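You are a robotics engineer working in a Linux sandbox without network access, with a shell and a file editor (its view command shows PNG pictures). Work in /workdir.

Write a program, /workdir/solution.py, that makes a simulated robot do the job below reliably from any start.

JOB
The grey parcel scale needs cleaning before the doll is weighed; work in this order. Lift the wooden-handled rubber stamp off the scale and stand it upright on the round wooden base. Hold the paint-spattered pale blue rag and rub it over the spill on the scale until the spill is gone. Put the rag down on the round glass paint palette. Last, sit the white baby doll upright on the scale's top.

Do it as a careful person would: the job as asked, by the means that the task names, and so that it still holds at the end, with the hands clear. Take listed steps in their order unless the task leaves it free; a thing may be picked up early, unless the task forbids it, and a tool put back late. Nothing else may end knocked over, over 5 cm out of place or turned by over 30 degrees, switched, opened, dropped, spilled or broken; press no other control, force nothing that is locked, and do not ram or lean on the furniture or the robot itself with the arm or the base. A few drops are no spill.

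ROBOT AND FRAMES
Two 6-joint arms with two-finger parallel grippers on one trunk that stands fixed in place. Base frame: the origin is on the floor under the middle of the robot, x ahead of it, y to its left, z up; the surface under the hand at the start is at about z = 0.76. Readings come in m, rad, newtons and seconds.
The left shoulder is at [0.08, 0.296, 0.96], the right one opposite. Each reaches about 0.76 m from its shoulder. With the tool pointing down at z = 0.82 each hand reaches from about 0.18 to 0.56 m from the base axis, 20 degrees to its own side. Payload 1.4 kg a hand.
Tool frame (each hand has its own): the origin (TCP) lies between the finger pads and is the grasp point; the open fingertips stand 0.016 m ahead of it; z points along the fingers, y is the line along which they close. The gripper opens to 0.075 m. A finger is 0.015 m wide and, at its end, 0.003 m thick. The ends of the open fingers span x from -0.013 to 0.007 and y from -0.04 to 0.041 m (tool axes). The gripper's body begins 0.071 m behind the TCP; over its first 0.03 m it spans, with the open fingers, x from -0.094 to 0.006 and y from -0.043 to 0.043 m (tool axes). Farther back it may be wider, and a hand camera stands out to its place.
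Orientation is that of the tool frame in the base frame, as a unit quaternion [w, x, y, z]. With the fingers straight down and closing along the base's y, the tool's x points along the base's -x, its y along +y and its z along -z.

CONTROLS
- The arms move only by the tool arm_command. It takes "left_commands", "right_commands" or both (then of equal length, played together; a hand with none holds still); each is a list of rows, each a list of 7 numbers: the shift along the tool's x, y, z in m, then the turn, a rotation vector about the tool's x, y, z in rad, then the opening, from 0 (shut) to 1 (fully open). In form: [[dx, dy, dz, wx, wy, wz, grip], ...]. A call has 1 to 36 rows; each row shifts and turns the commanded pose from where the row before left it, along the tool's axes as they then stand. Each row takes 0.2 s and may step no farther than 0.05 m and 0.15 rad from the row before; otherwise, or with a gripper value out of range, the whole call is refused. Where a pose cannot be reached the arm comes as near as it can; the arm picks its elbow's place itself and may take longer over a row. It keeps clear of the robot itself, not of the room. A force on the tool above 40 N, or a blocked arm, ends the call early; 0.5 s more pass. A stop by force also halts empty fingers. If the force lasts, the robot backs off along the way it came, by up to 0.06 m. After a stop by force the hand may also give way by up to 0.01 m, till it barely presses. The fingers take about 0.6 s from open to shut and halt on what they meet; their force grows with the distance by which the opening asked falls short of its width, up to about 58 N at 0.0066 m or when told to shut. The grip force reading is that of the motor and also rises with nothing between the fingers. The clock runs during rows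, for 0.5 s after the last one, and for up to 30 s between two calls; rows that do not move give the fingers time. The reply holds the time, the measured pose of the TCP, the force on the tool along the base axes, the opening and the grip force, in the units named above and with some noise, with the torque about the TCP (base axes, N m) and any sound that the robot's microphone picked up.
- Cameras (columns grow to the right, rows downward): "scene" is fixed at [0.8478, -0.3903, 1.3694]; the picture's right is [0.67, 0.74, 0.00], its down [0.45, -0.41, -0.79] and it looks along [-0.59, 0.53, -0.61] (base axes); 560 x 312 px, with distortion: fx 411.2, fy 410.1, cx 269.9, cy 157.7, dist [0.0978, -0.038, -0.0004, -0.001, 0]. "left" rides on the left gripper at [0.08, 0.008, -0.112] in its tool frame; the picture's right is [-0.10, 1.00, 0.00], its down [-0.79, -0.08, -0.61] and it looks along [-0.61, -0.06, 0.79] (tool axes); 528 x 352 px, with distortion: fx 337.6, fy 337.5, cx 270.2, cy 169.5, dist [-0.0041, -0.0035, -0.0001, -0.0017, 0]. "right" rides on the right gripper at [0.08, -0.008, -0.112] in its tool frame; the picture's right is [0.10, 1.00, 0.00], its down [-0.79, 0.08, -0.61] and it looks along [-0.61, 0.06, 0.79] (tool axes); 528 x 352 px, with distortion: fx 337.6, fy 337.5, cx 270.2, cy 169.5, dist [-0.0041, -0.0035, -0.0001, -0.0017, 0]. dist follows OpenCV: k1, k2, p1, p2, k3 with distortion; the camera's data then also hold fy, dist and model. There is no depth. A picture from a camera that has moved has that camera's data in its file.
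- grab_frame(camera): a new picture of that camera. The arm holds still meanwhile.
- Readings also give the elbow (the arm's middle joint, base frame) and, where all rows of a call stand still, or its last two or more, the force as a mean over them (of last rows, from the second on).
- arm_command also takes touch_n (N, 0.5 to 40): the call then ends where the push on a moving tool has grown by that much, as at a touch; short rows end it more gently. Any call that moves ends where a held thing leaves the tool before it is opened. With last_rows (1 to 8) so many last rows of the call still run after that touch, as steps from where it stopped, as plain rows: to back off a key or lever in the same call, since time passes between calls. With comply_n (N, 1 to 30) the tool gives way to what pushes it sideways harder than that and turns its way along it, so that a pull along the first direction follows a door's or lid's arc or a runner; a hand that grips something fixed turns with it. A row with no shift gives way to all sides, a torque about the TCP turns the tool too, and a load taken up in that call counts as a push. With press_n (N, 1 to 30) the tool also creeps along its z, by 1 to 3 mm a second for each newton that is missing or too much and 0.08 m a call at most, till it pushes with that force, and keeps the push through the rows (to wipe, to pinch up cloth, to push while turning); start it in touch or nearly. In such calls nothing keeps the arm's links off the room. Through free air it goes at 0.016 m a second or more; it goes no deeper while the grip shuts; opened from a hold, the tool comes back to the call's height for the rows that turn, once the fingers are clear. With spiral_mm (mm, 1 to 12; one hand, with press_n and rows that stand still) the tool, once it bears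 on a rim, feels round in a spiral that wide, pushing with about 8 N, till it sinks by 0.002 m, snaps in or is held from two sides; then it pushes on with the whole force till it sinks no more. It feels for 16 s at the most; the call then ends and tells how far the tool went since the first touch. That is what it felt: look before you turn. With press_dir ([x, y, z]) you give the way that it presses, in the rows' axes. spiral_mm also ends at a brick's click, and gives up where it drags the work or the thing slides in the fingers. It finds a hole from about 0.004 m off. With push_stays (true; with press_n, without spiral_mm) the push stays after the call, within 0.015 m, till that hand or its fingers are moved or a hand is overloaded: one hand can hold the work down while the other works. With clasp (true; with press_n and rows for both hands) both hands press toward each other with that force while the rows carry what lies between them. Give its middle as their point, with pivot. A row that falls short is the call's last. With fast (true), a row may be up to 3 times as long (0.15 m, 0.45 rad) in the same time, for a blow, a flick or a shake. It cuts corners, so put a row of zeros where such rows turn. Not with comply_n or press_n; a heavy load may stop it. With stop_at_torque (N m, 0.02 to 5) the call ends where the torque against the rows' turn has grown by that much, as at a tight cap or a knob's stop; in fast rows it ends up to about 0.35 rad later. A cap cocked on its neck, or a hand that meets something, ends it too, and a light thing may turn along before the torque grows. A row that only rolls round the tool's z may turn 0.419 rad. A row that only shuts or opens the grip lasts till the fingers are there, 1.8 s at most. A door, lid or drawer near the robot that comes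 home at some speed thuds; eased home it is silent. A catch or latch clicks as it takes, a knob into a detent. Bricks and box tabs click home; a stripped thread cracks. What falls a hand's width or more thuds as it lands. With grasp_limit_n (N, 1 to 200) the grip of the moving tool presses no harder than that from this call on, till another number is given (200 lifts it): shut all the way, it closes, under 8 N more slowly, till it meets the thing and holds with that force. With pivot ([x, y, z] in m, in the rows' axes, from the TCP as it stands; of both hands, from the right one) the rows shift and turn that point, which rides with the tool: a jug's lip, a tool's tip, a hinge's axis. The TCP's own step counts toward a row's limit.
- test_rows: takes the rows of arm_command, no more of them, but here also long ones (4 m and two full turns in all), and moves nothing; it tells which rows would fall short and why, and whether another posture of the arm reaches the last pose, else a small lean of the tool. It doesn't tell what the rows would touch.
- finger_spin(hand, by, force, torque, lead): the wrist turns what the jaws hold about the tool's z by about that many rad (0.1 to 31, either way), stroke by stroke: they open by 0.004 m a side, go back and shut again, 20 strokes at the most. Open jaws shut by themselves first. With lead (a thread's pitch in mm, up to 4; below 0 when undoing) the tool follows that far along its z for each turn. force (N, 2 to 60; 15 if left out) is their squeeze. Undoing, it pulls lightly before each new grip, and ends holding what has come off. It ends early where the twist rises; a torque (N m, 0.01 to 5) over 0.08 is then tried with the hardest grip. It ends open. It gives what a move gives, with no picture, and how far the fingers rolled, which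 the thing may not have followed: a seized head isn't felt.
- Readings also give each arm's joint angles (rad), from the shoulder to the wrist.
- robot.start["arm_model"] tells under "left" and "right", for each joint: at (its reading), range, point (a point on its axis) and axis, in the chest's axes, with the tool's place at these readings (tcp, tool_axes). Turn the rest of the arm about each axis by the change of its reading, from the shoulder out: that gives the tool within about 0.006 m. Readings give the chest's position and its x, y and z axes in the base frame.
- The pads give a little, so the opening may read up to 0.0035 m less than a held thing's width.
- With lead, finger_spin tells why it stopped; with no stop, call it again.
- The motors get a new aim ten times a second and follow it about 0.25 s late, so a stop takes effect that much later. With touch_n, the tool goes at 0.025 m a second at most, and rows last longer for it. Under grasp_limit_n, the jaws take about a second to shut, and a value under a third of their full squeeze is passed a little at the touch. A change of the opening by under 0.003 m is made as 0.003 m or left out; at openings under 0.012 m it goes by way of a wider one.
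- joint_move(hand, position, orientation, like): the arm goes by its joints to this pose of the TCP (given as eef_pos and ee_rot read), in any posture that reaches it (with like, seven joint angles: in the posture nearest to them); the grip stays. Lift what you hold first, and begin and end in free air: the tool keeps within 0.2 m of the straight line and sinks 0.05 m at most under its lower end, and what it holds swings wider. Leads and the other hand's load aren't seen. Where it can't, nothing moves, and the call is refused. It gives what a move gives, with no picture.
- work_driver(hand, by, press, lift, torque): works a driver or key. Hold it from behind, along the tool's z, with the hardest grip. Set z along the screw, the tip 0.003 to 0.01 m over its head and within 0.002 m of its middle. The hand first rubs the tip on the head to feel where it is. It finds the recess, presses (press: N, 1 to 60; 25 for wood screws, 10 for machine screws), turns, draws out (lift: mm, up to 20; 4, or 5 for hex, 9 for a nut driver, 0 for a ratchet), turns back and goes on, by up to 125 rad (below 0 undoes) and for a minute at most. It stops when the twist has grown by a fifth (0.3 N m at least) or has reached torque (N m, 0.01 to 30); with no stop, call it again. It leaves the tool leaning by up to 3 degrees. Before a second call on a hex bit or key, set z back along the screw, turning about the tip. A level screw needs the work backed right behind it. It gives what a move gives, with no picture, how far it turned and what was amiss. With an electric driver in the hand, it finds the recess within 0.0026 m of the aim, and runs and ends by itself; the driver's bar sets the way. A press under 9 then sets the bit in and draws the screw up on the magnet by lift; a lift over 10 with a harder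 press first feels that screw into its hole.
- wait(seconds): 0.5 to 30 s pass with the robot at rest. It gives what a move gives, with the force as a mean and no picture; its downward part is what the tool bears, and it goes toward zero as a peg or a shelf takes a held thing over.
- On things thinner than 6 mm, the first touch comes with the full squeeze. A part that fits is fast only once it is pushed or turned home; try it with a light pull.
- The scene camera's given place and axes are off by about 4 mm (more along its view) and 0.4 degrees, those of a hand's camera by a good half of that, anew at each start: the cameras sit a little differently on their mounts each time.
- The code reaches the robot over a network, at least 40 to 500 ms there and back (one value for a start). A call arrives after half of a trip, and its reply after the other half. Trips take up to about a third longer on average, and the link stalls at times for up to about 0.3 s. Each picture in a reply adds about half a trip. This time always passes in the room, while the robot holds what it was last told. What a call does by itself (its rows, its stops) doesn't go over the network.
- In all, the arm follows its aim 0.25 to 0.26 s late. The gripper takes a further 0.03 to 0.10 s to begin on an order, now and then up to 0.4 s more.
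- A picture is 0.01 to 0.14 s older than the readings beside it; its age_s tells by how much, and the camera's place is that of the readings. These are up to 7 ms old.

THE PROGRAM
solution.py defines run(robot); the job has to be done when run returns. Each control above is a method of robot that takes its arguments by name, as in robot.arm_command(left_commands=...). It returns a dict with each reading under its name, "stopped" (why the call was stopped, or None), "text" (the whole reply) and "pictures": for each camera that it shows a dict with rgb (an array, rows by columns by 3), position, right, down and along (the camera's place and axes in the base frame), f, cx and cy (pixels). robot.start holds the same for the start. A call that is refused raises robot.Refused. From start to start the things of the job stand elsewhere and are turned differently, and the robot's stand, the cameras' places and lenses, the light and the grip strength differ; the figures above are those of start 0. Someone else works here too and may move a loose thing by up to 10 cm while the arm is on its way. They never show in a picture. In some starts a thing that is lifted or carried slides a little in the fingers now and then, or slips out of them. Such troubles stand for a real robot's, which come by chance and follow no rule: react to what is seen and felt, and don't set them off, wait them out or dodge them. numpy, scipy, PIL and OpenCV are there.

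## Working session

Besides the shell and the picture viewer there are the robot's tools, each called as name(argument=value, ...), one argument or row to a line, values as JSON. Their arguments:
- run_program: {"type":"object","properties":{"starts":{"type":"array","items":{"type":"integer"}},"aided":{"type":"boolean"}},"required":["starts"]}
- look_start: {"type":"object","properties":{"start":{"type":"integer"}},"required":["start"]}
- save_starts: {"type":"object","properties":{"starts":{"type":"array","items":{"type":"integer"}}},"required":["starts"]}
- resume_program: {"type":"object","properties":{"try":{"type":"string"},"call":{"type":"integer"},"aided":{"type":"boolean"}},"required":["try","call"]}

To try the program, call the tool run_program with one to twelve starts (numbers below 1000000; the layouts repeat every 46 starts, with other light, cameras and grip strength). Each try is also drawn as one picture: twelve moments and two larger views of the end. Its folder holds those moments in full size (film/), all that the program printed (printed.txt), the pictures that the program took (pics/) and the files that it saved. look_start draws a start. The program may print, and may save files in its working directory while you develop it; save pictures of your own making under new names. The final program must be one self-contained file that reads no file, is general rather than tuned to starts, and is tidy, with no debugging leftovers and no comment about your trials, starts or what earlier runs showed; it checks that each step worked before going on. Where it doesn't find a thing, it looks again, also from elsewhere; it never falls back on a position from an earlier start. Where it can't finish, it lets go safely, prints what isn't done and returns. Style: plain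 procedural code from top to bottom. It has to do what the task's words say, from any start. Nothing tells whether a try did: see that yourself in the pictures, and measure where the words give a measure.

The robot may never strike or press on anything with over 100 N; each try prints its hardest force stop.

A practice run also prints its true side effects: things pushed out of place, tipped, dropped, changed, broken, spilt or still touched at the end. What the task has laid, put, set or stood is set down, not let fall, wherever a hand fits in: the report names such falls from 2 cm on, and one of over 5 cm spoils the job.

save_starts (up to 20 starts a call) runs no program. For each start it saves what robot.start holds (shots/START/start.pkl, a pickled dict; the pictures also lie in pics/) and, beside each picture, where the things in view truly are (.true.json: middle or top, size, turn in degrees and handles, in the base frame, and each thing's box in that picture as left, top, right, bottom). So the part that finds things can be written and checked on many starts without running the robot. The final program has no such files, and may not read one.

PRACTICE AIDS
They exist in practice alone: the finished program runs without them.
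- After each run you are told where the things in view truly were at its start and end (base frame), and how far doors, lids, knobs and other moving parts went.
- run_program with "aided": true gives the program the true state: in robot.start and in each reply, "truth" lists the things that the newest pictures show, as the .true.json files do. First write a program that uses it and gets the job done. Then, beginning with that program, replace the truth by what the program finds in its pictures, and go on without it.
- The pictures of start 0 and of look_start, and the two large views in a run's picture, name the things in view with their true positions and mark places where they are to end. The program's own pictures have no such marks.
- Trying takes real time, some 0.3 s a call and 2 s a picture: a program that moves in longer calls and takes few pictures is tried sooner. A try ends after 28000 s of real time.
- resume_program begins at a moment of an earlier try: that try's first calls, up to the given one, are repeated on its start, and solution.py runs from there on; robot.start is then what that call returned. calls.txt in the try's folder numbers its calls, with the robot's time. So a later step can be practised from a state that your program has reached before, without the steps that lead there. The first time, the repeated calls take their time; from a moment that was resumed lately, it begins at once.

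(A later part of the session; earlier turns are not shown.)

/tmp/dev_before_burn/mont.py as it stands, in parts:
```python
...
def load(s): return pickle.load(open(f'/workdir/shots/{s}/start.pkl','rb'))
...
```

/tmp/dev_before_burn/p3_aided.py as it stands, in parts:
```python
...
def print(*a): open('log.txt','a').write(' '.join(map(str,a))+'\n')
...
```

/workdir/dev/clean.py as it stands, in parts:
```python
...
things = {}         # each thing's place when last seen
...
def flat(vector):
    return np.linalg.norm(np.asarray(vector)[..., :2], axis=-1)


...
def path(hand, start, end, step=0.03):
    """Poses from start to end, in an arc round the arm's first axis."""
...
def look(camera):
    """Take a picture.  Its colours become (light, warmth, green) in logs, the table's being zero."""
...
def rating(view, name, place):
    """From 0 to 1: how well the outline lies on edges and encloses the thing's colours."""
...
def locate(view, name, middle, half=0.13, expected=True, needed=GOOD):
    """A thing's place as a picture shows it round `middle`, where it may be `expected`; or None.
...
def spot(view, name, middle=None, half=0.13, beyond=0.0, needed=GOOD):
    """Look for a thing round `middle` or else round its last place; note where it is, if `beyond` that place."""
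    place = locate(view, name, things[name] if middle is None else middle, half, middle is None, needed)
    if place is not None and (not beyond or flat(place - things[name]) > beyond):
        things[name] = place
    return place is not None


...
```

View /workdir/dev/m3.png

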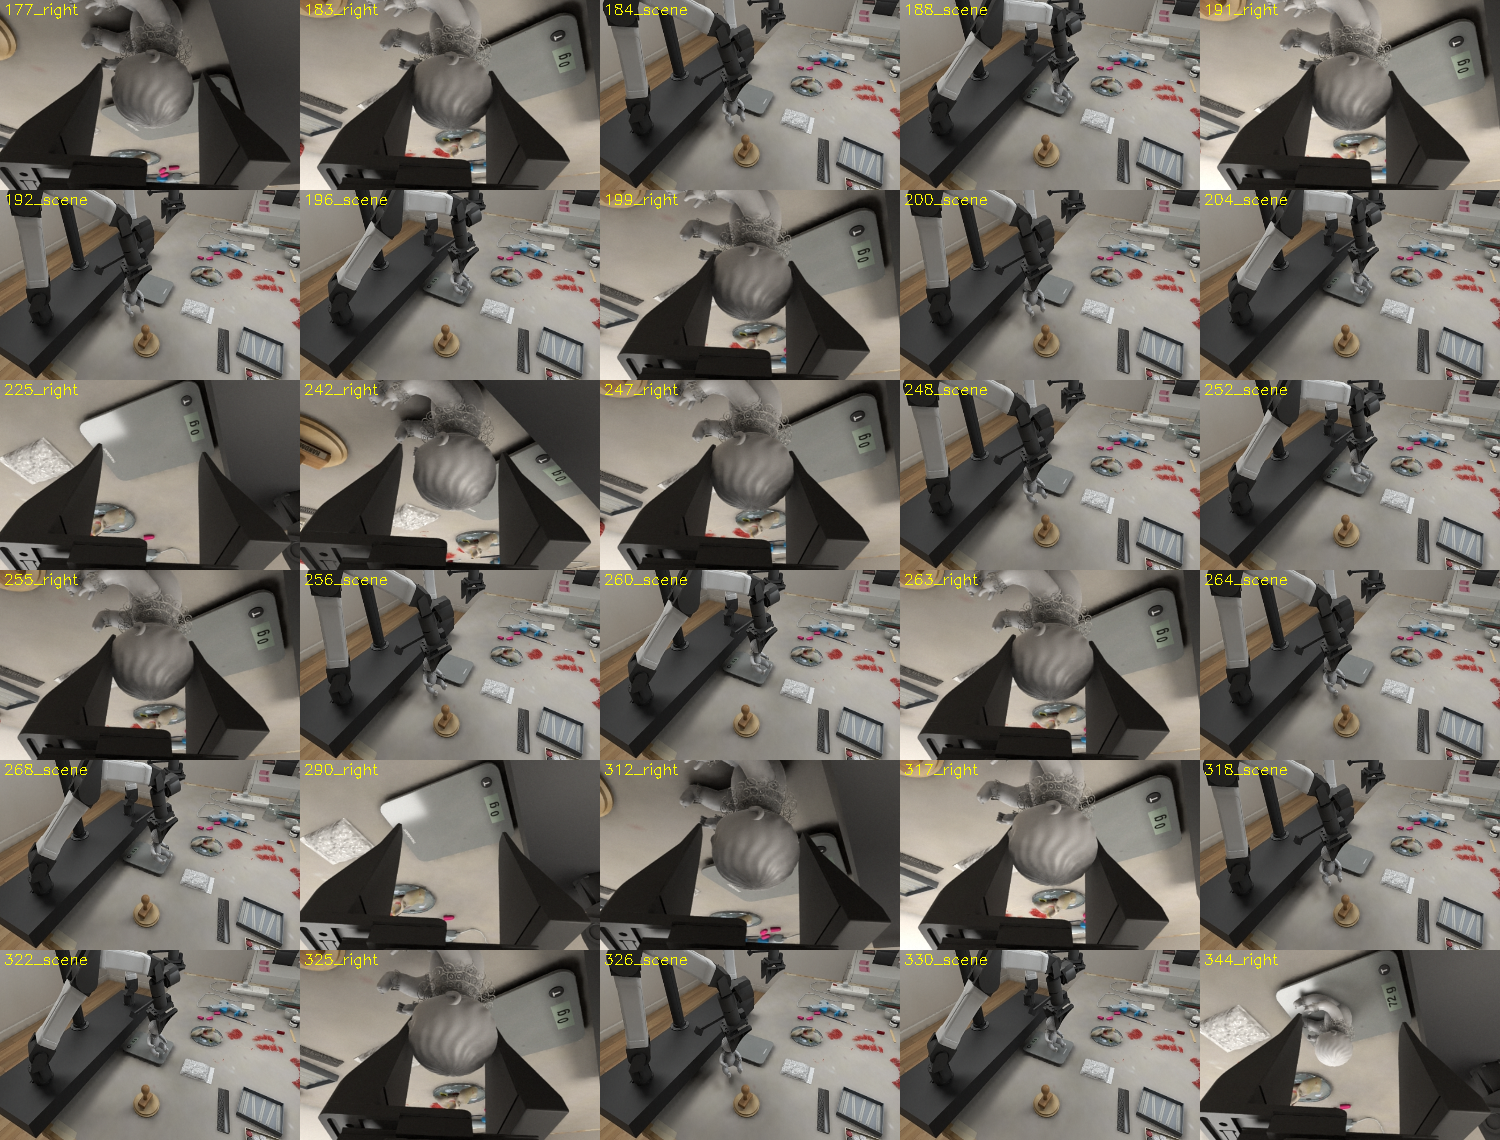

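```bash
cd /workdir; sed -n 1,77p solution.py; sed -n 318,698p solution.py
```

```text
"""Clean the parcel scale and sit the doll on it.

Order of work: stamp from the scale to the wooden base, wipe the spill with the rag,
rag to the palette, doll onto the scale.  Lengths are in metres, in the base frame.
A thing's place is (x, y, z, yaw): that of its top, or of the stamp's knob or the doll's head.
"""
import functools
import itertools

import cv2
import numpy as np
from scipy.optimize import least_squares
from scipy.spatial.transform import Rotation

UP = np.array([0.0, 0.0, 1.0])
HANDS = ("left", "right")

# The flat things.
TABLE = 0.76
TOPS = {"scale": TABLE + 0.018, "base": TABLE + 0.012, "palette": TABLE + 0.013, "rag": TABLE + 0.002}
RADII = {"scale": 0.085, "base": 0.049, "palette": 0.085, "rag": 0.099}
SYMMETRY = {"scale": 2 * np.pi, "rag": np.pi / 2}
SCALE_HALF = np.array([0.110, 0.085])
PAN = np.array([0.018, 0.0, 0.0])                     # middle of the weighing top, in the scale's axes
RUB_HALF = 0.058                                      # the fingers stay this near to that middle
DISPLAY, BUTTON = (-0.085, 0.0), (-0.086, -0.054)

# The tall things are held by a ball: the stamp's knob, the doll's head.
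FALLEN = "fallen doll"                                        # the doll while it lies, after a slip
BALLS = {"stamp": 0.0155, "doll": 0.0285, FALLEN: 0.0285}
STANDS = {"stamp": 0.061, "doll": 0.100, FALLEN: 0.032}       # the ball's middle over the surface
NECKS = {"stamp": 0.2, "doll": 0.35, FALLEN: 1.0}             # radii under that middle where the neck begins
GRIPS = {"stamp": (0.023, 0.039), "doll": (0.044, 0.070), FALLEN: (0.044, 0.070), "rag": (0.001, 0.011)}
# What hangs under the TCP when a thing is held, as rings: (radius, height).
LOADS = {"stamp": [(0.015, 0.012), (0.035, -0.04), (0.035, -0.061)],
         "doll": [(0.028, 0.015), (0.065, -0.04), (0.075, -0.1)],
         FALLEN: [(0.1, 0.03), (0.12, -0.04), (0.08, -0.11)],
         "rag": [(0.03, 0.0), (0.045, -0.06), (0.045, -0.125)]}

# Where an empty hand looks at a thing from: so far beside its usual place, so far short of it.
VIEWPOINTS = ((0.0, 0.0), (0.0, -0.06), (0.07, 0.06), (-0.07, 0.06))
# Where a hand with the stamp or the doll sees its target from: so far short of it, so far beside it.
OUTLOOKS = {"stamp": [(0.10, 0.13), (0.05, 0.12), (0.15, 0.17)], "doll": [(0.15, 0.09), (0.20, 0.12), (0.11, 0.07)]}

# Vision.
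CELL = 0.003                                          # of top views
FAINT_EDGE = 0.01
TRUST = {"scale": 60, "base": 8, "palette": 8, "rag": 2, "stamp": 12, "doll": 5, FALLEN: 5}
GOOD = {"scale": 0.7, "base": 0.82, "palette": 0.75, "rag": 0.55, "stamp": 0.92, "doll": 0.72, FALLEN: 0.72}
FAIR = {"scale": 0.56, "base": 0.62, "palette": 0.38, "rag": 0.45}      # will do where a part is hidden

# The robot.
TRAVEL_HEIGHT = 0.945                                 # the whole hand is higher than the doll here
LOOK_HEIGHT = 0.975
SLAB_FRONT, SLAB_TOP = 0.16, 0.855                    # of the slab that carries the arms
PAD_X = -0.003                                        # the middle of the finger pads, along the tool's x
WRIST = np.array([-0.044, 0.0, -0.240])               # the wrist's pitch joint, in tool axes
REACH = 0.5                                           # from shoulder to wrist, short of a stretched arm
LEANS = np.radians([0, 8, 16, 22, 28, 34, 40, 46, 52, 58, -10, -20])
FLATTEST = np.radians(72)                             # beyond this lean the hand's camera hangs too low
TWISTS = (0.0, 0.3, -0.3, 0.6, -0.6, 0.9, -0.9)       # of the hand against the arm's heading
MARGINS = (0.018, 0.003)                              # room wanted, room needed

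robot = None
now = {}            # newest readings
grip = {}           # opening last asked of each hand
held = {}           # what each hand holds
pivot = {}          # each arm's upright first axis
bias = {}           # each calibrated hand's true axes in its read axes, and its true place less the read one
tints = {}          # the table's colour in each camera's pictures
things = {}         # each thing's place when last seen
overview = {}       # each thing's place when last seen by the scene camera
crumpled = set()    # the rag, once it has been pinched


# ---------------------------------------------------------------- geometry

# ---------------------------------------------------------------- pictures

def project(view, points):
    local = (points - view["eye"]) @ view["axes"]
    return local[..., :2] / np.maximum(local[..., 2:], 0.02) * view["focal"] + view["centre"]


def sample(image, pixels):
    """Image values at these pixels; zero outside the picture."""
    rows = pixels.reshape(-1, pixels.shape[-2], 2).astype(np.float32)
    values = [cv2.remap(image, rows[first:first + 30000], None, cv2.INTER_LINEAR)
              for first in range(0, len(rows), 30000)]
    return np.concatenate(values).reshape(pixels.shape[:-1] + image.shape[2:])


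def grid(middle, half, step):
    """Points of a level square round `middle`; x grows with the first index, y with the second."""
    offsets = np.arange(-round(half / step), round(half / step) + 1) * step
    return np.asarray(middle)[:3] + np.stack(np.meshgrid(offsets, offsets, [0.0], indexing="ij"), -1)[:, :, 0]


def tilted(view, tilt):
    """The view with its camera tipped about the TCP, by angles about the picture's level axes."""
    right = at_height(view["axes"][:, 0], 0.0)
    spin = turn((tilt[0] * right + tilt[1] * np.cross(UP, right)) / np.linalg.norm(right))
    return {**view, "axes": spin @ view["axes"], "eye": view["tcp"] + spin @ (view["eye"] - view["tcp"]),
            "tipped": spin @ view["tipped"]}


def hide(view, points):
    """Mark what lies behind the hull of these points as not in sight."""
    hull = cv2.convexHull(np.clip(project(view, points), -3000, 3000).astype(np.int32))
    cv2.fillConvexPoly(view["clear"], hull, 0.0)
    cv2.polylines(view["clear"], [hull], True, 0.0, 16)


def hide_gripper(view, hand):
    point, axes = pose(hand)
    gap = now[hand + "_opening"] / 2
    finger = np.array([(0.007, 0, 0.014), (0.007, 0.003, 0.014), (0.007, 0.007, -0.012), (0.007, 0.025, -0.05),
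                       (0.007, 0.025, -0.07), (-0.012, 0, 0.012), (-0.08, 0, -0.07), (0.007, 0, -0.07)])
    for side in (-1, 1):
        hide(view, point + (finger + (0, gap, 0)) * (1, side, 1) @ axes.T)
    body = np.array([(x, y, -0.068) for x in (-0.094, 0.007) for y in (-0.08, 0.08)])
    hide(view, point + body @ axes.T)
    if hand in held:
        hide(view, point + load_points(held[hand]))


def burnt_out(picture):
    return np.mean(picture["rgb"].min(2) >= 250)


def grab(camera):
    """A picture, or the least burnt out of several: the exposure differs from one to the next."""
    pictures = []
    while len(pictures) < 7 and all(burnt_out(picture) > 0.015 for picture in pictures):
        pictures.append(robot.grab_frame(camera=camera)["pictures"][camera])
    return min(pictures, key=burnt_out)


def look(camera):
    """Take a picture.  Its colours become (light, warmth, green) in logs, the table's being zero."""
    picture = grab(camera)
    focal = np.array([picture["f"], picture.get("fy", picture["f"])])
    centre = np.array([picture["cx"], picture["cy"]])
    lens = np.array([[focal[0], 0, centre[0]], [0, focal[1], centre[1]], [0, 0, 1]])
    distortion = np.array(picture.get("dist", [0.0] * 5))
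    rgb = cv2.undistort(picture["rgb"].astype(np.float32), lens, distortion)
    inside = cv2.undistort(np.ones(rgb.shape[:2], np.float32), lens, distortion) > 0.99
    left, _, right = np.linalg.svd(np.array([picture["right"], picture["down"], picture["along"]]).T)
    view = {"axes": left @ right, "eye": np.array(picture["position"]), "focal": focal, "centre": centre,
            "clear": inside.astype(np.float32), "tcp": np.array(picture["position"]), "tipped": np.eye(3),
            "hand": None}
    if camera in HANDS:
        (read_point, read_axes), (point, axes) = read_pose(camera), pose(camera)
        spin = axes @ read_axes.T
        view.update(axes=spin @ view["axes"], eye=point + spin @ (view["eye"] - read_point), tcp=point, hand=camera)
        hide_gripper(view, camera)
    logs = np.log(cv2.GaussianBlur(rgb, (0, 0), 0.8) + 3.0)
    colour = logs @ np.array([[1 / 3, 1, -0.5], [1 / 3, 0, 1], [1 / 3, -1, -0.5]], np.float32)
    tints.setdefault(camera, []).append(table_colour(colour[view["clear"] > 0]))
    view["colour"] = colour - np.float32([tints[camera][-1][0], *np.median(tints[camera], axis=0)[1:]])
    return view


def table_colour(colours):
    """The commonest colour among the lighter ones."""
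    colours = colours[::7]
    middle = np.median(colours[colours[:, 0] > np.median(colours[:, 0])], axis=0)
    for _ in range(5):
        weights = np.exp(-0.5 * (((colours - middle) / (0.25, 0.06, 0.06)) ** 2).sum(1)) + 1e-12
        middle = np.average(colours, axis=0, weights=weights)
    return middle


def slopes(colour, blur):
    smooth = cv2.GaussianBlur(colour, (0, 0), blur)
    return cv2.Sobel(smooth, -1, 1, 0) * (blur / 8), cv2.Sobel(smooth, -1, 0, 1) * (blur / 8)


def edges(colour, clear, blur):
    """Edge field: its length is near 1 on a clear edge, its angle twice that of the edge's normal."""
    across, down = slopes(colour, blur)
    around = np.ones((2 * round(1.2 * blur) + 1,) * 2)
    steepest = cv2.dilate((across ** 2 + down ** 2).sum(2), around)
    weight = (cv2.erode(clear, around) > 0.9) / (steepest + FAINT_EDGE ** 2)
    field = np.dstack([(across ** 2 - down ** 2).sum(2), 2 * (across * down).sum(2)]) * weight[..., None]
    return (field - 0.7 * cv2.GaussianBlur(field, (0, 0), 4 * blur)).astype(np.float32)


def doubled(directions):
    """Unit vectors at twice the angle of these."""
    a, b = directions[..., 0], directions[..., 1]
    return np.stack([a * a - b * b, 2 * a * b], -1) / (a * a + b * b + 1e-12)[..., None]


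def likeness(name, colour):
    """How well colours suit a thing, from 0 to 1."""
    light, warmth, green = np.moveaxis(colour, -1, 0)
    if name in ("doll", FALLEN):
        return ramp(abs(warmth + 0.07), 0.13, 0.06) * ramp(abs(green), 0.08, 0.04) * ramp(light, -2.0, -1.4)
    if name == "base":
        return ramp(warmth, 0.08, 0.18) * ramp(abs(green - 0.06), 0.2, 0.12) * ramp(light, -1.4, -0.9)
    wood = ramp(warmth, 0.2, 0.4) * ramp(abs(green - 0.07), 0.35, 0.2) * ramp(light, -3.2, -2.6)
    if name == "stamp":
        return wood
    if name == "scale":
        return np.maximum(wood, ramp(warmth, -0.01, -0.05) * ramp(light, -1.1, -0.7))
    return np.maximum(ramp(warmth, -0.03, -0.09) * ramp(light, -1.1, -0.7), ramp(abs(green), 0.15, 0.3))


# ---------------------------------------------------------------- finding things in a picture

def rounded_outline(half_x, half_y, corner, step, middle=(0.0, 0.0)):
    """Points round a level rectangle with round corners, and their outward normals."""
    points, normals = [], []
    for quarter, (depth, width) in enumerate([(half_x, half_y), (half_y, half_x)] * 2):
        spin, inner = turn([0, 0, quarter * np.pi / 2]), np.array([depth - corner, width - corner, 0])
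        sides, bends = round(2 * inner[1] / step), round(corner * np.pi / 2 / step)
        for k in range(sides):
            points.append(spin @ (depth, inner[1] * ((2 * k + 1) / sides - 1), 0))
            normals.append(spin[:, 0])
        for k in range(bends):
            normal = heading((k + 0.5) / bends * np.pi / 2)
            points.append(spin @ (inner + corner * normal))
            normals.append(spin @ normal)
    return np.stack([np.array(points) + (*middle, 0), np.array(normals)])


OUTLINES = {
    "scale": np.hstack([rounded_outline(*SCALE_HALF, 0.018, 0.008),
                        rounded_outline(0.012, 0.030, 0.0, 0.006, DISPLAY),
                        rounded_outline(0.009, 0.009, 0.009, 0.005, BUTTON)]),
    "base": rounded_outline(*[RADII["base"]] * 3, 0.006),
    "palette": rounded_outline(*[RADII["palette"]] * 3, 0.008),
    "rag": rounded_outline(*[RADII["rag"]] * 2, 0.0, 0.008),
}


def ball_outline(name, middles, eye):
    """Points round the visible rim of knobs or heads, their outward normals, and which are free of the neck."""
    rays = middles - eye
    distance = np.linalg.norm(rays, axis=-1, keepdims=True)
    first = np.cross(rays, UP) + (1e-6, 0, 0)
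    first /= np.linalg.norm(first, axis=-1, keepdims=True)
    angles = np.linspace(0, 2 * np.pi, 40, endpoint=False)[:, None]
    normals = np.cos(angles) * first[..., None, :] + np.sin(angles) * np.cross(rays / distance, first)[..., None, :]
    radius = BALLS[name] / np.sqrt(np.maximum(1 - (BALLS[name] / distance) ** 2, 0.1))
    return middles[..., None, :] + normals * radius[..., None], normals, normals[..., 2] > -NECKS[name]


def outline(name, place, eye):
    if name in BALLS:
        return ball_outline(name, place[:3], eye)
    points, normals = OUTLINES[name] @ turn([0, 0, place[3]]).T
    if name == "base" and eye is not None:      # on the near side, the outline is that of its foot
        points = points - np.outer(1 + normals @ at_height(eye - place[:3], 0) / flat(eye - place[:3]), 0.006 * UP)
    return points + place[:3], normals, np.ones(len(points), bool)


def peaks(scores, count, apart):
    """Indices of the highest scores that are some cells apart."""
    scores, found = scores.copy(), []
    for _ in range(count):
        row, column = np.unravel_index(scores.argmax(), scores.shape)
        found.append((row, column))
        cv2.circle(scores, (int(column), int(row)), apart, -1.0, -1)
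    return found


@functools.cache
def template(name, yaw):
    """A flat thing from above, in cells: two layers for its outline and one for its colour."""
    points, normals, _ = outline(name, np.array([0, 0, 0, yaw]), None)
    margin = int(flat(OUTLINES[name][0]).max() / CELL) + 6
    layers = np.zeros((2 * margin + 1, 2 * margin + 1, 3), np.float32)
    cells = np.round(points[:, 1::-1] / CELL).astype(np.int32) + margin
    layers[cells[:, 1], cells[:, 0], :2] = doubled(normals[:, 1::-1]) / len(points)
    inside = cv2.fillConvexPoly(np.zeros(layers.shape[:2]), cv2.convexHull(cells), 1.0)
    around = cv2.dilate(inside, cv2.getStructuringElement(cv2.MORPH_ELLIPSE, (11, 11))) - inside
    layers[..., 2] = 0.6 * inside / inside.sum() - 0.3 * around / around.sum()
    return layers


def flat_guesses(view, name, middle, half):
    """Scores and places (x, y, z, yaw) where a top view looks most like a flat thing."""
    margin = len(template(name, 0.0)) // 2
    cells = grid(at_height(middle, TOPS[name]), half + margin * CELL, CELL)
    pixels = project(view, cells)
    colour, clear = sample(cv2.blur(view["colour"], (3, 3)), pixels), sample(view["clear"], pixels)
    layers = np.dstack([1.5 * cv2.GaussianBlur(edges(colour, clear, 0.8), (0, 0), 0.9),
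                        (likeness(name, colour) - 0.5) * clear]).astype(np.float32)
    yaws = np.arange(0, SYMMETRY.get(name, 0.01), 0.08)
    scores = np.array([cv2.matchTemplate(layers, template(name, yaw), cv2.TM_CCORR) for yaw in yaws])
    if name == "scale":                         # its display more likely faces the robot
        scores += 0.02 * np.cos(yaws)[:, None, None] - 0.02
    best, turns, cells = scores.max(0), scores.argmax(0), cells[margin:-margin, margin:-margin]
    return [(best[at], np.append(cells[at], yaws[turns[at]])) for at in peaks(best, 3, margin // 2)]


def ball_guesses(view, name, middle, half):
    """Scores and places where the picture looks most like a knob or a head."""
    level = grid(at_height(middle, STANDS[name]), half, BALLS[name] / 7)
    level += floor(level)[..., None] * UP
    filled = likeness(name, view["colour"]) * view["clear"]
    guesses = []
    for lift in (-0.008, 0.0, 0.008) if view["hand"] else (0.0,):
        cells = level + lift * UP
        middles = project(view, cells)
        likely = sample(cv2.blur(filled, (15, 15)), middles) > 0.25
        if not likely.any():
            continue
        points, _, free = ball_outline(name, cells[likely], view["eye"])
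        pixels = project(view, points)
        outward = pixels - middles[likely][:, None]
        field = edges(view["colour"], view["clear"], max(1.0, np.percentile(flat(outward), 75) / 14))
        evidence = (sample(field, pixels) * doubled(outward)).sum(-1)
        scores = np.zeros(likely.shape)
        scores[likely] = (evidence * free).sum(-1) / free.sum(-1) * sample(filled, pixels - 0.3 * outward).mean(-1)
        guesses += [(scores[at], np.append(cells[at], 0.0)) for at in peaks(scores, 3, 7)]
    return guesses


def rim(view, name, place):
    """A thing's outline in the picture: pixels, their normals, and which of them count."""
    points, normals, free = outline(name, place, view["eye"])
    along = np.cross(normals, points - view["eye"] if name in BALLS else UP)
    pixels = project(view, points)
    tangents = project(view, points + 1e-3 * along) - pixels
    return pixels, tangents[:, ::-1] * (1, -1) / (flat(tangents)[:, None] + 1e-12), free


def leeway(view, name, place):
    """How many pixels a first guess of the outline may be off."""
    return 0.25 * BALLS.get(name, 0.028) * view["focal"][0] / np.linalg.norm(place[:3] - view["eye"])


def fit_outline(view, name, place, tilt=(0.0, 0.0), loose=0.002):
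    """Pull a thing's outline onto the picture's edges, while the camera may tip by about `loose`.

    Returns the thing's place and the camera's tilt."""
    state = np.array([*place, *tilt])
    usual = np.array([place[2], place[3], 0, 0])
    spread = np.array([0.005 + 0.2 * loose if view["hand"] else 0.001, 1.0, loose, loose])
    smooth = cv2.GaussianBlur(view["colour"], (0, 0), 0.8)
    span, steps = leeway(view, name, place), np.linspace(-1, 1, 41)
    for reach in (span, 0.6 * span, 0.35 * span, 0.25 * span):
        pixels, normals, free = rim(tilted(view, state[4:]), name, state[:4])
        lines = pixels[:, None] + max(reach, 2.0) * steps[:, None] * normals[:, None]
        change = sample(smooth, lines + normals[:, None]) - sample(smooth, lines - normals[:, None])
        pull = np.linalg.norm(change, axis=-1) * (1 - 0.5 * steps ** 2)
        targets = lines[np.arange(len(lines)), pull.argmax(1)]
        weights = ramp(pull.max(1), 0.0, 0.06) * free * (sample(view["clear"], lines).min(1) > 0.9)
        weights *= np.sqrt(TRUST[name] / len(weights))

        def misses(state):
            pixels = rim(tilted(view, state[4:]), name, state[:4])[0]
            off = ((pixels - targets) * normals).sum(1) / (0.4 + 0.08 * span)
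            return np.append(weights * off / (1 + off ** 2) ** 0.25, (state[2:] - usual) / spread)

        state = least_squares(misses, state, x_scale=0.01, max_nfev=8).x
    return state[:4], state[4:]


def rating(view, name, place):
    """From 0 to 1: how well the outline lies on edges and encloses the thing's colours."""
    pixels, normals, free = rim(view, name, place)
    seen = free & (sample(view["clear"], pixels) > 0.9)
    if seen.sum() < 0.25 * free.sum():
        return 0.0
    blur = max(1.0, leeway(view, name, place) / 5)
    sharp = (sample(edges(view["colour"], view["clear"], blur), pixels) * doubled(normals)).sum(-1)
    lines = pixels + np.multiply.outer((-0.7 * blur, 0, 0.7 * blur), normals)
    across, down = (sample(slope, lines) for slope in slopes(view["colour"], blur))
    square = ((across * normals[:, :1] + down * normals[:, 1:]) ** 2).sum(-1)
    askew = ((across * normals[:, 1:] - down * normals[:, :1]) ** 2).sum(-1)
    aligned = (square / (square + 4 * askew + 0.36 * FAINT_EDGE ** 2)).max(0)
    middle = project(view, place[:3])
    within = middle + np.multiply.outer((0.3, 0.6, 0.85), pixels - middle)
    clear = sample(view["clear"], within)
    filling = (likeness(name, sample(view["colour"], within)) * clear).sum() / (clear.sum() + 1)
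    return (0.83 * (aligned - 0.4) + 0.8 * sharp)[seen].sum() / (seen.sum() + 0.05 * free.sum()) * ramp(filling, 0, 0.7)


def overlaps(name, place):
    """Whether a flat thing at this place would lie on one that is surer to be told."""
    order = list(RADII)
    return name in RADII and any(flat(place - things[other]) < 0.75 * (RADII[name] + RADII[other])
                                 for other in order[:order.index(name)] if other in things)


def bare_glass(cells, colour):
    """Which cells of a top view show the palette itself."""
    if "palette" not in things:
        return np.zeros(cells.shape[:-1], bool)
    return (flat(cells - things["palette"][:3]) < RADII["palette"] + 0.012) & (colour[..., 1] < -0.05)


def locate_heap(view, middle):
    """The place of the crumpled rag close to `middle`, a patch full of folds with a few red spatters; or None."""
    cells = grid(at_height(middle, TABLE + 0.025), 0.15, CELL)
    pixels = project(view, cells)
    colour = sample(cv2.blur(view["colour"], (3, 3)), pixels)
    clear = (cv2.erode(sample(view["clear"], pixels), np.ones((5, 5))) > 0.9).astype(np.float32)
    across, down = slopes(colour, 0.8)
    glass = cv2.morphologyEx(bare_glass(cells, colour).astype(np.uint8), cv2.MORPH_CLOSE, np.ones((7, 7)))
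    folds = ramp(np.sqrt((across ** 2 + down ** 2).sum(2)), 0.003, 0.008) * clear * (1 - 0.6 * glass)
    red = ramp(cv2.blur((colour[..., 2] < -0.15) * clear, (35, 35)), 0, 0.004)
    scores = cv2.GaussianBlur(folds, (0, 0), 9) / np.maximum(cv2.GaussianBlur(clear, (0, 0), 9), 0.6)
    scores = scores * (0.7 + 0.3 * red) - 0.3 * (flat(cells - middle[:3]) / 0.1) ** 2
    best = peaks(scores, 1, 1)[0]
    return np.append(at_height(cells[best], TOPS["rag"]), 0.0) if scores[best] > 0.55 else None


def locate(view, name, middle, half=0.13, expected=True, needed=GOOD):
    """A thing's place as a picture shows it round `middle`, where it may be `expected`; or None.

    A camera that isn't calibrated yet may be tipped by several degrees; the view is put right."""
    unsure = view["hand"] is not None and view["hand"] not in bias
    leaning = held.get(view["hand"]) in BALLS
    loose = 0.08 if unsure else 0.06 if leaning else 0.01 if view["hand"] and name == "scale" else 0.002
    guess = ball_guesses if name in BALLS else flat_guesses
    guesses = [(score, place, (pitch, 0.0)) for pitch in (np.radians([-6, -3, 0, 3, 6]) if unsure else [0.0])
               for score, place in guess(tilted(view, (pitch, 0.0)), name, middle, half) if not overlaps(name, place)]
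    if expected and name in BALLS:
        guesses += [(score, place, (0.0, 0.0)) for score, place in guess(view, name, middle, 0.012)[::3]]
    guesses.sort(key=lambda g: -g[0] - 0.15 * expected * ramp(flat(g[1][:2] - middle[:2]), 0.04, 0.02))
    best, result = needed[name], None
    for score, place, tilt in guesses[:5]:
        place, tilt = fit_outline(view, name, place, tilt, loose)
        merit = (rating(tilted(view, tilt), name, place) + 0.5 * score
                 + 0.2 * expected * ramp(flat(place[:2] - middle[:2]), 0.04, 0.02))
        if merit > best:
            best, result = merit, (place, tilt)
    if result is None:
        return None
    view.update(tilted(view, result[1]))
    return result[0]


def spot(view, name, middle=None, half=0.13, beyond=0.0, needed=GOOD):
    """Look for a thing round `middle` or else round its last place; note where it is, if `beyond` that place."""
    place = locate(view, name, things[name] if middle is None else middle, half, middle is None, needed)
    if place is not None and (not beyond or flat(place - things[name]) > beyond):
        things[name] = place
    return place is not None


def body_signs(view, points):
    """How much the picture looks like the doll's body at these points, white and shaded, and which it shows."""
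    across, down = slopes(view["colour"], 1.5)
    shading = cv2.blur(ramp(np.sqrt((across ** 2 + down ** 2).sum(2)), 0.004, 0.015), (9, 9))
    pixels = project(view, points)
    clear = sample(view["clear"], pixels)
    return np.array([sample(likeness(FALLEN, view["colour"]) * shading, pixels) * clear, clear])


def stains(view):
    """Points of the scale's top, in its own axes, that this picture shows stained."""
    cells = grid(PAN, 0.078, 0.0015)
```

```bash
cd /workdir; ls dev dev_bak6; cat runs/053_start4084/pics/188_scene.json; sed -n 993,1196p solution.py
```

```text
dev:
a_head.py
b_motion.py
b_pinch.py
bias.pkl
body.py
build.sh
c_vision.py
clean.py
d_job.py
data.py
ed.py
f_drop2.py
f_dropdata.py
f_mv.py
f_rag.py
f_res.py
f_sw.py
f_top.py
f_tp.py
f_up.py
fall.pkl
feat.pkl
geo.py
gt.pkl
gt.py
gtall.py
heaps.pkl
kin.py
kin2.py
lib0.py
m1.png
m2.png
m3.png
mk_pinch.py
mont.py
off.py
p1_motion.py
p2_vision.py
p3_aided.py
pick.py
q1_motion.py
show.py
stats.py
t_burn.py
t_cal.py
t_circ.py
t_close.py
t_col.py
t_cover.py
t_det.py
t_err.py
t_expo.py
t_fall.py
t_feat.py
t_gr.py
t_head.py
t_heap.py
t_hp.py
t_hp2.py
t_hp3.py
t_kin2.py
t_lean.py
t_ly.py
t_ly2.py
t_over.py
t_pal.py
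t_pal2.py
t_place.py
t_plan.py
t_plan2.py
t_size.py
t_spill.py
t_up.py
t_up2.py
t_vis.py
v_ball.py
v_clean.py
v_end.py
v_fit.py
v_heap.py
v_lay.py
v_ly.py
x_blind.py
z_log.py

dev_bak6:
a_head.py
b_motion.py
build.sh
c_vision.py
d_job.py
z_log.py
{"position": [0.6072, -0.5671, 1.3559], "right": [0.8885, 0.4589, 0.0], "down": [0.2786, -0.5395, -0.7946], "along": [-0.3646, 0.706, -0.6072], "f": 346.6, "cx": 269.9, "cy": 157.7, "fy": 345.7, "dist": [0.0978, -0.038, -0.0004, -0.001, 0], "model": "radial", "age_s": 0.035}def find_heap(hand):
    """Look for the crumpled rag where the fingers left it, from several sides if need be."""
    for aside, back in VIEWPOINTS:
        view = look_at(hand, things["rag"], aside, back)
        heap = locate_heap(view, things["rag"])
        if heap is not None:
            things["rag"] = heap
            return view
    return None


def take_rag(hand):
    """Pinch the rag at its middle and lift it."""
    for _ in range(5):
        lies_flat = "rag" not in crumpled or not find_heap(hand)
        if lies_flat and not find("rag", hand):
            return False
        rag = things["rag"]
        surface = floor(rag[:3])
        axes = choose_axes(hand, "rag", [at_height(rag, surface + 0.015), at_height(rag, 0.92)])
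        if axes is None:
            return False
        grip[hand] = 0.8
        travel(hand, at_height(rag, surface + 0.1), axes)
        if lies_flat and not (spot(look(hand), "rag") and flat(things["rag"] - rag) < 0.03):
            continue
        above = at_height(things["rag"], surface + (0.04 if lies_flat else 0.055))
        if not move(hand, above, axes, within=0.005) or (lies_flat and has_moved("rag")):
            continue
        feel_down(hand, surface - 0.01, force=14 if lies_flat else 10)
        level_fingers(hand)
        set_grip(hand, 0.0, grasp_limit_n=200)
        crumpled.add("rag")
        if fills_grip(hand, "rag"):
            held[hand] = "rag"
            move(hand, at_height(pose(hand)[0], TRAVEL_HEIGHT), within=0.012)
        if hand in held:
            return True
        let_go(hand)
    return False


def look_past_rag(hand, target):
    """Find a target anew with the rag in the hand, which hides the picture's middle."""
    for aside, back in ((0.16, 0.05), (-0.16, 0.05), (0.24, 0.1), (0.05, 0.2)):
        view = look_at(hand, things[target], aside, back)
        if hand not in held:
            return False
        if spot(view, target, beyond=0.025):
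            return True
    return False


def inspect_scale(hand):
    """The stained points of the scale's top, or None.  Two pictures, as glare hides a part in each."""
    view = find("scale", hand)
    if not view:
        return None
    points = [stains(view)]
    view = look_at(hand, on_scale(PAN), back=0.1)
    if spot(view, "scale"):
        points.append(stains(view))
    park(hand)
    return np.vstack(points)


def strokes(points, along, margin):
    """Turning points of a zigzag over these points of the scale's top; `along` is 0 or 1, for x or y."""
    points = np.clip(points, PAN - RUB_HALF, PAN + RUB_HALF)
    across = points[:, 1 - along]
    low, high = np.clip([across.min() - margin, across.max() + margin], *(PAN[1 - along] + (-RUB_HALF, RUB_HALF)))
    corners = []
    for count, line in enumerate(np.linspace(low, high, int((high - low) / 0.012) + 2)):
        near = points[abs(across - line) <= abs(across - line).min() + 0.012, along]
        half = max(np.ptp(near) / 2 + 0.012, 0.04) * (-1) ** count
        for end in (near.min() + near.max()) / 2 + np.array([half, -half]):
            corners.append((line, end, 0.0) if along else (end, line, 0.0))
    return np.clip(corners, PAN - RUB_HALF, PAN + RUB_HALF)


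def rub(hand, zigzag):
    """Rub the held rag over the scale's top, from one of these points to the next.  Returns whether it did."""
    if not look_past_rag(hand, "scale"):
        return False
    corners = on_scale(zigzag)
    for name in BALLS.keys() & things.keys():
        away = (corners - things[name][:3]) * (1, 1, 0)
        corners += away * np.maximum((BALLS[name] + 0.072) / flat(away) - 1, 0.0)[:, None]
    middle = corners.mean(0)
    axes = choose_axes(hand, "rag", [middle + 0.15 * UP, *(corners + 0.015 * UP)])
    if axes is None or not travel(hand, middle + 0.045 * UP, axes, within=0.005) or has_moved("scale"):
        return False
    if not feel_down(hand, TOPS["scale"], force=4):
        return False
    height = pose(hand)[0][2]
    poses = path_through(hand, [(at_height(point, height), axes) for point in [*corners, middle]], 0.015)
    return play(hand, rows_through(hand, poses), press_n=3, press_dir=[float(v) for v in -read_pose(hand)[1][2]])


def wipe_scale(hand, other):
    """Rub the spill with the rag in one hand, till the other hand's camera sees none of it."""
    if not take_rag(hand):
        return False
    waiting, rubs = pose(hand), 0               # over the rag's old place, where the table is free
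    for _ in range(12):
        if hand not in held and not take_rag(hand):
            return False
        if not travel(hand, *waiting):
            continue
        points = inspect_scale(other)
        if points is None:
            return False
        specks = 0 if rubs < 3 else 8 if rubs < 6 else 80      # what outlasts many rubs is noise in the picture
        if rubs and len(points) <= specks:
            return True
        points = points if len(points) else grid(PAN, 0.04, 0.04).reshape(-1, 3)
        rubs += rub(hand, strokes(points, 1 - rubs % 2, 0.02 if rubs else 0.006))
    return False


def lies_on_palette(hand):
    """Whether the hand's camera sees the rag on the palette's middle."""
    view = find_heap(hand)
    return bool(view) and spot(view, "palette", needed=FAIR) and flat(things["rag"] - things["palette"]) < 0.05


def lay_rag(hand):
    """Lower the rag onto the palette and let go of it."""
    for _ in range(5):
        if hand not in held and not take_rag(hand):
            return False
        if not look_past_rag(hand, "palette"):
            continue
        palette = things["palette"][:3]
        axes = choose_axes(hand, "rag", [palette + 0.03 * UP, palette + 0.15 * UP])
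        if axes is None:
            return False
        if not travel(hand, palette + 0.14 * UP, axes, within=0.005) or has_moved("palette"):
            continue
        if move(hand, palette + 0.035 * UP, axes, step=0.015, within=0.005):
            things["rag"] = np.append(palette, 0.0)
            let_go(hand)
            if lies_on_palette(hand):
                return True
    return False


# ---------------------------------------------------------------- the job

def prepare():
    """Take a first look over the table and calibrate both hands."""
    for hand in HANDS:
        park(hand)
    view = look("scene")
    for name in ("scale", "base", "palette", "rag", "doll"):
        spot(view, name, np.array([0.42, 0.05, TABLE]), 0.42)
    overview.update(things)
    if not (calibrate("left") and find("palette", "left") and park("left") and calibrate("right")):
        return False
    things["stamp"] = np.append(on_scale(PAN) + STANDS["stamp"] * UP, 0.0)
    return bool(find("doll", "right"))


def clear_hand(hand):
    """Put down what the hand still holds, and take it away."""
    if held.get(hand) == "rag":
        point = pose(hand)[0]
        move(hand, at_height(point, floor(point) + 0.04), step=0.02)
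        let_go(hand)
    elif hand in held:
        set_down(hand)
    return park(hand)


def attempt(step, *arguments):
    """Whether a step works; it doesn't if the robot refuses one of its calls."""
    try:
        return step(*arguments)
    except robot.Refused as refusal:
        print("The robot refused a call:", refusal)
        return False


def run(the_robot):
    global robot
    robot = the_robot
    for record in (now, held, bias, tints, things, overview, crumpled):
        record.clear()
    now.update(robot.start)
    for hand in HANDS:
        grip[hand] = 1.0
        pivot[hand] = at_height(robot.start["arm_model"][hand]["point"][0], now["chest position"][2])

    steps = [("find the things", prepare),
             ("stand the stamp on the wooden base", lambda: stand_on("right", "stamp", "base", 0.025)),
             ("wipe the spill off the scale", lambda: park("right") and wipe_scale("left", "right")),
             ("put the rag on the palette", lambda: lay_rag("left")),
             ("sit the doll on the scale", seat_doll)]
    while steps and attempt(steps[0][1]):
        print("Done:", steps.pop(0)[0])
    for task, _ in steps:
        print("Not done:", task)
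    for hand in HANDS:
        attempt(clear_hand, hand)
```

```bash
cd /workdir/dev; cat build.sh; cat off.py | head -60; cat > t_alarm.py <<'E'
import sys,glob,json,cv2,numpy as np
sys.path.insert(0,'/workdir/dev')
import clean as S
def pic(f):
    c=json.load(open(f[:-4]+'.json')); c['rgb']=cv2.imread(f)[...,::-1].copy(); return c
def view(f):
    S.grab=lambda cam:pic(f)
    return S.look('scene')
d=sys.argv[1]
P=sorted(glob.glob(d+'/pics/*scene.png'))
v=view(P[1])
for n in ("scale","base","palette","rag","doll"): S.spot(v,n,np.array([0.42,0.05,S.TABLE]),0.42)
print({k:np.round(x,3) for k,x in S.things.items()})
last=S.things['scale']
for f in P[2:]:
    v=view(f)
    p=S.locate(v,'scale',last,needed=S.FAIR)
    print(f[-13:], None if p is None else (np.round(p,3), round(S.flat(p-last),3), round(S.rating(v,'scale',p),2)), 'at last:',round(S.rating(view(f),'scale',last),2))
E
python t_alarm.py ../runs/053_start4084
```

```text
#!/bin/bash
cd /workdir/dev
cat a_head.py b_motion.py c_vision.py d_job.py > clean.py
if [ "$1" = clean ]; then cp clean.py ../solution.py; else
(cat clean.py; echo; echo "WRAP='calibrate find grasp plan_carry carry_over look_past_load set_down stands_on stand_on take_rag look_past_rag inspect_scale rub lay_rag lies_on_palette has_moved feel_down level_fingers raise_doll plan_raising body_heading'.split()"; cat z_log.py; [ -n "$1" ] && cat $1) > ../solution.py; fi
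python -m py_compile ../solution.py && wc -l clean.py
import pickle,glob,sys,time
from mont import *
exec(open('/workdir/dev/clean.py').read())
pivot.update(left=np.array([0.06,0.3,0.96]),right=np.array([0.06,-0.3,0.96]))
TN=dict(scale='parcel scale',base='display base',palette='glass lid palette',rag='paint rag',stamp='rubber stamp',doll='doll head')
def shots(run): return pickle.load(open(f'/workdir/runs/{run}/shots.pkl','rb'))
class Fake:
    def grab_frame(s,camera): return {'pictures':{camera:s.pic}}
robot=Fake()
def state(s):
    for d,k in ((now,'r'),(bias,'bias'),(held,'held'),(things,'things')): d.clear(); d.update(s[k])
    for h in bias:
        if np.ndim(bias[h][1])==0: bias[h]=(bias[h][0],bias[h][1]*UP)
    crumpled.clear(); crumpled.update(set(s.get('handled',s.get('crumpled',())))&{'rag'})
    tints.clear(); tints.update({k:list(v) for k,v in s['tints'].items()})
def view_of(s):
    state(s); robot.pic=s['pic']; return look(s['cam'])
def true(s,name):
    for t in s['truth']:
        if t['name']==TN[name] and 'top' not in t: return np.array(t['handles'][0] if name in BALLS else t['centre'])
def br(im):
    m=np.percentile(im,97); return np.clip(im*(max(1,200/m)),0,255).astype(np.uint8)
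{'scale': array([ 0.278,  0.114,  0.778, -0.007]), 'base': array([ 0.406, -0.167,  0.772,  0.01 ]), 'palette': array([0.518, 0.336, 0.773, 0.001]), 'rag': array([0.249, 0.355, 0.762, 0.076]), 'doll': array([ 0.213, -0.076,  0.86 ,  0.   ])}
053_scene.png (array([ 0.277,  0.114,  0.778, -0.006]), np.float64(0.0), np.float64(0.62)) at last: 0.59
057_scene.png None at last: 0.07
089_scene.png (array([ 0.277,  0.114,  0.778, -0.008]), np.float64(0.0), np.float64(0.62)) at last: 0.58
119_scene.png (array([ 0.277,  0.113,  0.778, -0.008]), np.float64(0.0), np.float64(0.46)) at last: 0.43
151_scene.png (array([ 0.278,  0.114,  0.778, -0.006]), np.float64(0.0), np.float64(0.64)) at last: 0.6
184_scene.png (array([0.306, 0.106, 0.777, 1.688]), np.float64(0.029), np.float64(0.42)) at last: 0.3
188_scene.png (array([ 0.277,  0.115,  0.778, -0.011]), np.float64(0.001), np.float64(0.35)) at last: 0.33
192_scene.png (array([0.305, 0.107, 0.777, 1.673]), np.float64(0.029), np.float64(0.41)) at last: 0.28
196_scene.png (array([ 0.277,  0.115,  0.778, -0.008]), np.float64(0.001), np.float64(0.36)) at last: 0.34
200_scene.png (array([0.305, 0.107, 0.777, 1.673]), np.float64(0.029), np.float64(0.4)) at last: 0.31
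204_scene.png (array([ 0.278,  0.114,  0.778, -0.012]), np.float64(0.001), np.float64(0.34)) at last: 0.33
248_scene.png (array([0.304, 0.104, 0.778, 1.69 ]), np.float64(0.028), np.float64(0.45)) at last: 0.31
252_scene.png (array([ 0.278,  0.114,  0.778, -0.007]), np.float64(0.001), np.float64(0.4)) at last: 0.38
256_scene.png (array([0.305, 0.105, 0.777, 1.684]), np.float64(0.029), np.float64(0.44)) at last: 0.34
260_scene.png (array([ 0.278,  0.114,  0.778, -0.005]), np.float64(0.001), np.float64(0.38)) at last: 0.37
264_scene.png (array([0.306, 0.105, 0.777, 1.696]), np.float64(0.03), np.float64(0.44)) at last: 0.3
268_scene.png (array([ 0.278,  0.114,  0.778, -0.003]), np.float64(0.001), np.float64(0.37)) at last: 0.36
318_scene.png (array([0.302, 0.09 , 0.778, 1.592]), np.float64(0.034), np.float64(0.39)) at last: 0.31
322_scene.png (array([ 0.278,  0.114,  0.778, -0.006]), np.float64(0.001), np.float64(0.4)) at last: 0.38
326_scene.png (array([ 0.292,  0.114,  0.778, -0.008]), np.float64(0.015), np.float64(0.38)) at last: 0.35
330_scene.png (array([ 0.278,  0.115,  0.778, -0.011]), np.float64(0.001), np.float64(0.41)) at last: 0.4
```

```bash
cd /workdir; nproc; ls runs | wc -l; ls runs/*/shots.pkl | wc -l; ls runs | cut -d_ -f1 | uniq -c | tr '\n' ' '; echo; cat dev/z_log.py; cat dev/t_over.py | head -50; cat dev/f_mv.py | head -40
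```

```text
2
214
173
      1 002       1 003       1 004       1 005       2 006       2 007       6 008      12 009       2 010      10 011       6 012      10 013      12 014       6 015       1 016       1 017       1 018       1 019       1 020       1 021       1 022       1 023       6 024       5 025       6 026       8 027       6 028      12 029      12 030       1 031       1 032       8 033      12 034       1 035       1 036       6 045      12 046       1 047       1 048       1 049       6 050       4 051      12 052      12 053 


import pickle, time, traceback
SHOTS=[]; LAST={}; DEPTH=[0]
def log(*a): open('log.txt','a').write(f"{now.get('clock',0):6.1f} "+' '*DEPTH[0]+' '.join(map(str,a))+'\n')
TN=dict(scale='parcel scale',base='display base',palette='glass lid palette',rag='paint rag',stamp='rubber stamp',doll='doll head')
def _true(name):
    t=LAST.get((TN[name],False))
    return None if t is None else np.array(t['handles'][0] if name in BALLS else t['centre'])
def _track(r):
    for t in r.get('truth') or []:
        k=(t['name'],'top' in t)
        if k in LAST and not k[1] and t['name'] in('rubber stamp','display base','paint rag','glass lid palette','baby doll','parcel scale','moss bag'):
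            o,c=np.array(LAST[k]['centre']),np.array(t['centre'])
            if np.linalg.norm(o-c)>0.004 and not any(h in t['name'] for h in held.values()): log('MOVED',t['name'],o,'->',c,t.get('yaw'),t.get('tilt'))
        LAST[k]=t
def _fmt(a):
    if isinstance(a,np.ndarray): return str(a.round(3).tolist()) if a.size<=4 else f'<{a.shape}>'
    if isinstance(a,dict): return 'view'
    if isinstance(a,(float,np.floating)): return f'{a:.3f}'
    if isinstance(a,(tuple,list)): return '('+','.join(map(_fmt,a))+')' if len(a)<4 else '[..]'
    return str(a)
STACK=[]
def _wrap(fn):
    f=globals()[fn]
    def g(*a,**k):
        log('>',fn,*map(_fmt,a)); DEPTH[0]+=1; STACK.append(fn)
        try: r=f(*a,**k)
        finally: DEPTH[0]-=1; STACK.pop()
        extra=''
        if a and isinstance(a[0],str) and a[0] in HANDS: h=a[0]; extra=f"tcp {_fmt(pose(h)[0])} op {now[h+'_opening']} {now[h+'_finger_force']} Fz {now[h+'_wrist_force'][2]}"
        if fn=='calibrate' and r: extra=f"bias {np.degrees(Rotation.from_matrix(bias[h][0]).as_rotvec()).round(1)} {_fmt(bias[h][1])}"
        if fn in('carry_over','set_down','grasp'): extra+=' '+' '.join(f"{n}:{LAST[n,False]['centre']} tilt {LAST[n,False].get('tilt')}" for n in('rubber stamp','baby doll') if (n,False) in LAST)
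        log('<',fn,_fmt(r),extra); return r
    globals()[fn]=g
for _f in WRAP:
    if _f in globals(): _wrap(_f)
_play=play
def play(hand,rows,**o):
    was=held.get(hand); ok=_play(hand,rows,**o)
    if not ok: log('STOP',hand,was,held.get(hand),STOPS[-1:],_fmt(pose(hand)[0]),now[hand+'_opening'])
    return ok
_look=look
def look(c):
    v=_look(c); v['index']=len(SHOTS)-1; return v
_grab=grab
def grab(c):
    n=len(SHOTS); p=_grab(c); k=len(SHOTS)-n
    SHOTS[n:]=[s for s in SHOTS[n:] if s['pic'] is p]
    if k>1: log('BRACKET',c,k,round(burnt_out(p),3))
    return p
_locate=locate; _rating=rating; RATES=[]
def rating(v,n,p):
    r=_rating(v,n,p); RATES.append((round(float(r),2),p)); return r
def locate(v,name,middle,*a,**k):
    RATES.clear(); t0=time.time(); p=_locate(v,name,middle,*a,**k); T=_true(name); ok=p is not None; last=things.get(name)
    mine=[r for r,q in RATES if ok and q is p]; other=[r for r,q in RATES if not ok or flat(q-p)>0.02]
    log('spot' if ok else 'MISS',name,f"#{v['index']}",v['hand'] or 'scene',_fmt(p) if ok else '','r',mine or [0],'other',max(other,default=None),'shift',None if last is None or not ok else (1e3*(p-last)[:3]).round().astype(int),'err',None if T is None or not ok else (1e3*(p[:3]-T)).round().astype(int),f'{time.time()-t0:.1f}s')
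    return p
STOPS=[]
class Spy:
    def __init__(s,r): s.r=r; s.start=r.start; s.Refused=r.Refused
    def __getattr__(s,k): return getattr(s.r,k)
    def arm_command(s,**k):
        r=s.r.arm_command(**k); _track(r)
        if r['stopped']: STOPS.append(r['stopped'])
        snd=[l for l in r['text'].split('\n') if 'sound' in l.lower() or 'heard' in l.lower()]
        if snd: log('SOUND',snd)
        return r
    def grab_frame(s,camera):
        r=s.r.grab_frame(camera=camera); _track(r)
        SHOTS.append(dict(cam=camera,tag='/'.join(STACK[-2:]),pic=r['pictures'][camera],truth=list(LAST.values()),r={k:v for k,v in now.items() if k not in('pictures','truth','arm_model')},bias=dict(bias),held=dict(held),things=dict(things),crumpled=set(crumpled),tints={k:list(v) for k,v in tints.items()}))
        return r
_run=run
def run(r):
    SHOTS.clear(); LAST.clear(); _track(r.start)
    try: _run(Spy(r))
    except Exception: log(traceback.format_exc()); raise
    finally: log('END'); pickle.dump(SHOTS,open('shots.pkl','wb'))
from off import *
B=pickle.load(open('bias.pkl','rb')); ims=[]
for tag,name,heldn,tn in (('stamp over','base','stamp','rubber stamp'),('doll over','scale','doll','doll head'),('over palette','palette','rag',None)):
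    out=[]
    for r in RUNS:
        L=list(tagged(tag,'hand',[r]))
        if not L: continue
        n,i,s=L[-1]; v=view(s,B[n,s['cam']],heldn); T=true(s,name); P,A=M.pose(s['cam'])
        g=sorted(M.flat_guesses(v,name,T+[0.005,0.005,0],0.12),key=lambda x:-x[0]); p,t,seen,q=fit4(v,name,g[0][1])
        ref=np.array(tr(s,tn)['centre']) if tn else P
        e=(p[:2]-P[:2])-(T[:2]-ref[:2]); lean=np.degrees(np.arccos(-A[2,2]))
        out.append(f"{n}: L{lean:.0f} s{g[0][0]:.2f} v{seen:.2f} q{q:.2f} e{e[0]*1e3:.0f},{e[1]*1e3:.0f}")
        if n in (1,7,9,12,16):
            im=(br(s['pic']['rgb'])*(0.5+0.5*v['clear'][...,None])).astype(np.uint8)
            for u in M.rim(v,name,p)[0]:
                if abs(u).max()<2000: cv2.circle(im,tuple(np.round(u).astype(int).tolist()),2,(0,255,0),-1)
            ims.append(im)
    print(tag,' | '.join(out))
save('m1.png',montage(ims,5,0.65))

RNG=[None]; USED=set()
def wrong(name,tag,size=None):
    if (name,tag) in USED: return
    USED.add((name,tag)); rng=RNG[0]
    if rng.random()<0.35: return
    for _ in range(50):
        d=(size or rng.uniform(0.04,0.1))*heading(rng.uniform(0,6.28))
        p=things[name][:3]+d
        if p[0]>0.22 and p[0]<0.66: break
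    for rec in (things,overview):
        if name in rec: rec[name]=rec[name]+np.append(d,0)
    log('WRONG',name,tag,_fmt(d))
_g=grasp
def grasp(hand,name,axes):
    wrong(name,'grasp',0.05 if name=='stamp' else None); return _g(hand,name,axes)
_lpl=look_past_load
def look_past_load(hand,target,lean,height):
    first=RNG[0].random()<0.5
    if first: wrong(target,'carry')
    r=_lpl(hand,target,lean,height)
    wrong(target,'carry'); return r
_lpr=look_past_rag
def look_past_rag(hand,target,beyond=0.0):
    first=RNG[0].random()<0.5
    if first: wrong(target,'rag')
    r=_lpr(hand,target,beyond)
    wrong(target,'rag'); return r
_ca=choose_axes
def choose_axes(hand,name,*a,**k):
    return _ca(hand,name,*a,**k)
_f=find
def find(name,hand):
    if name=='rag' and RNG[0].random()<0.5: wrong('rag','take')
    r=_f(name,hand)
    if name=='rag' and r: wrong('rag','take')
    return r
_r2=_run
def job(r):
    USED.clear(); RNG[0]=np.random.default_rng(int(abs(r.start['pictures']['scene']['position'][0])*1e4))
```

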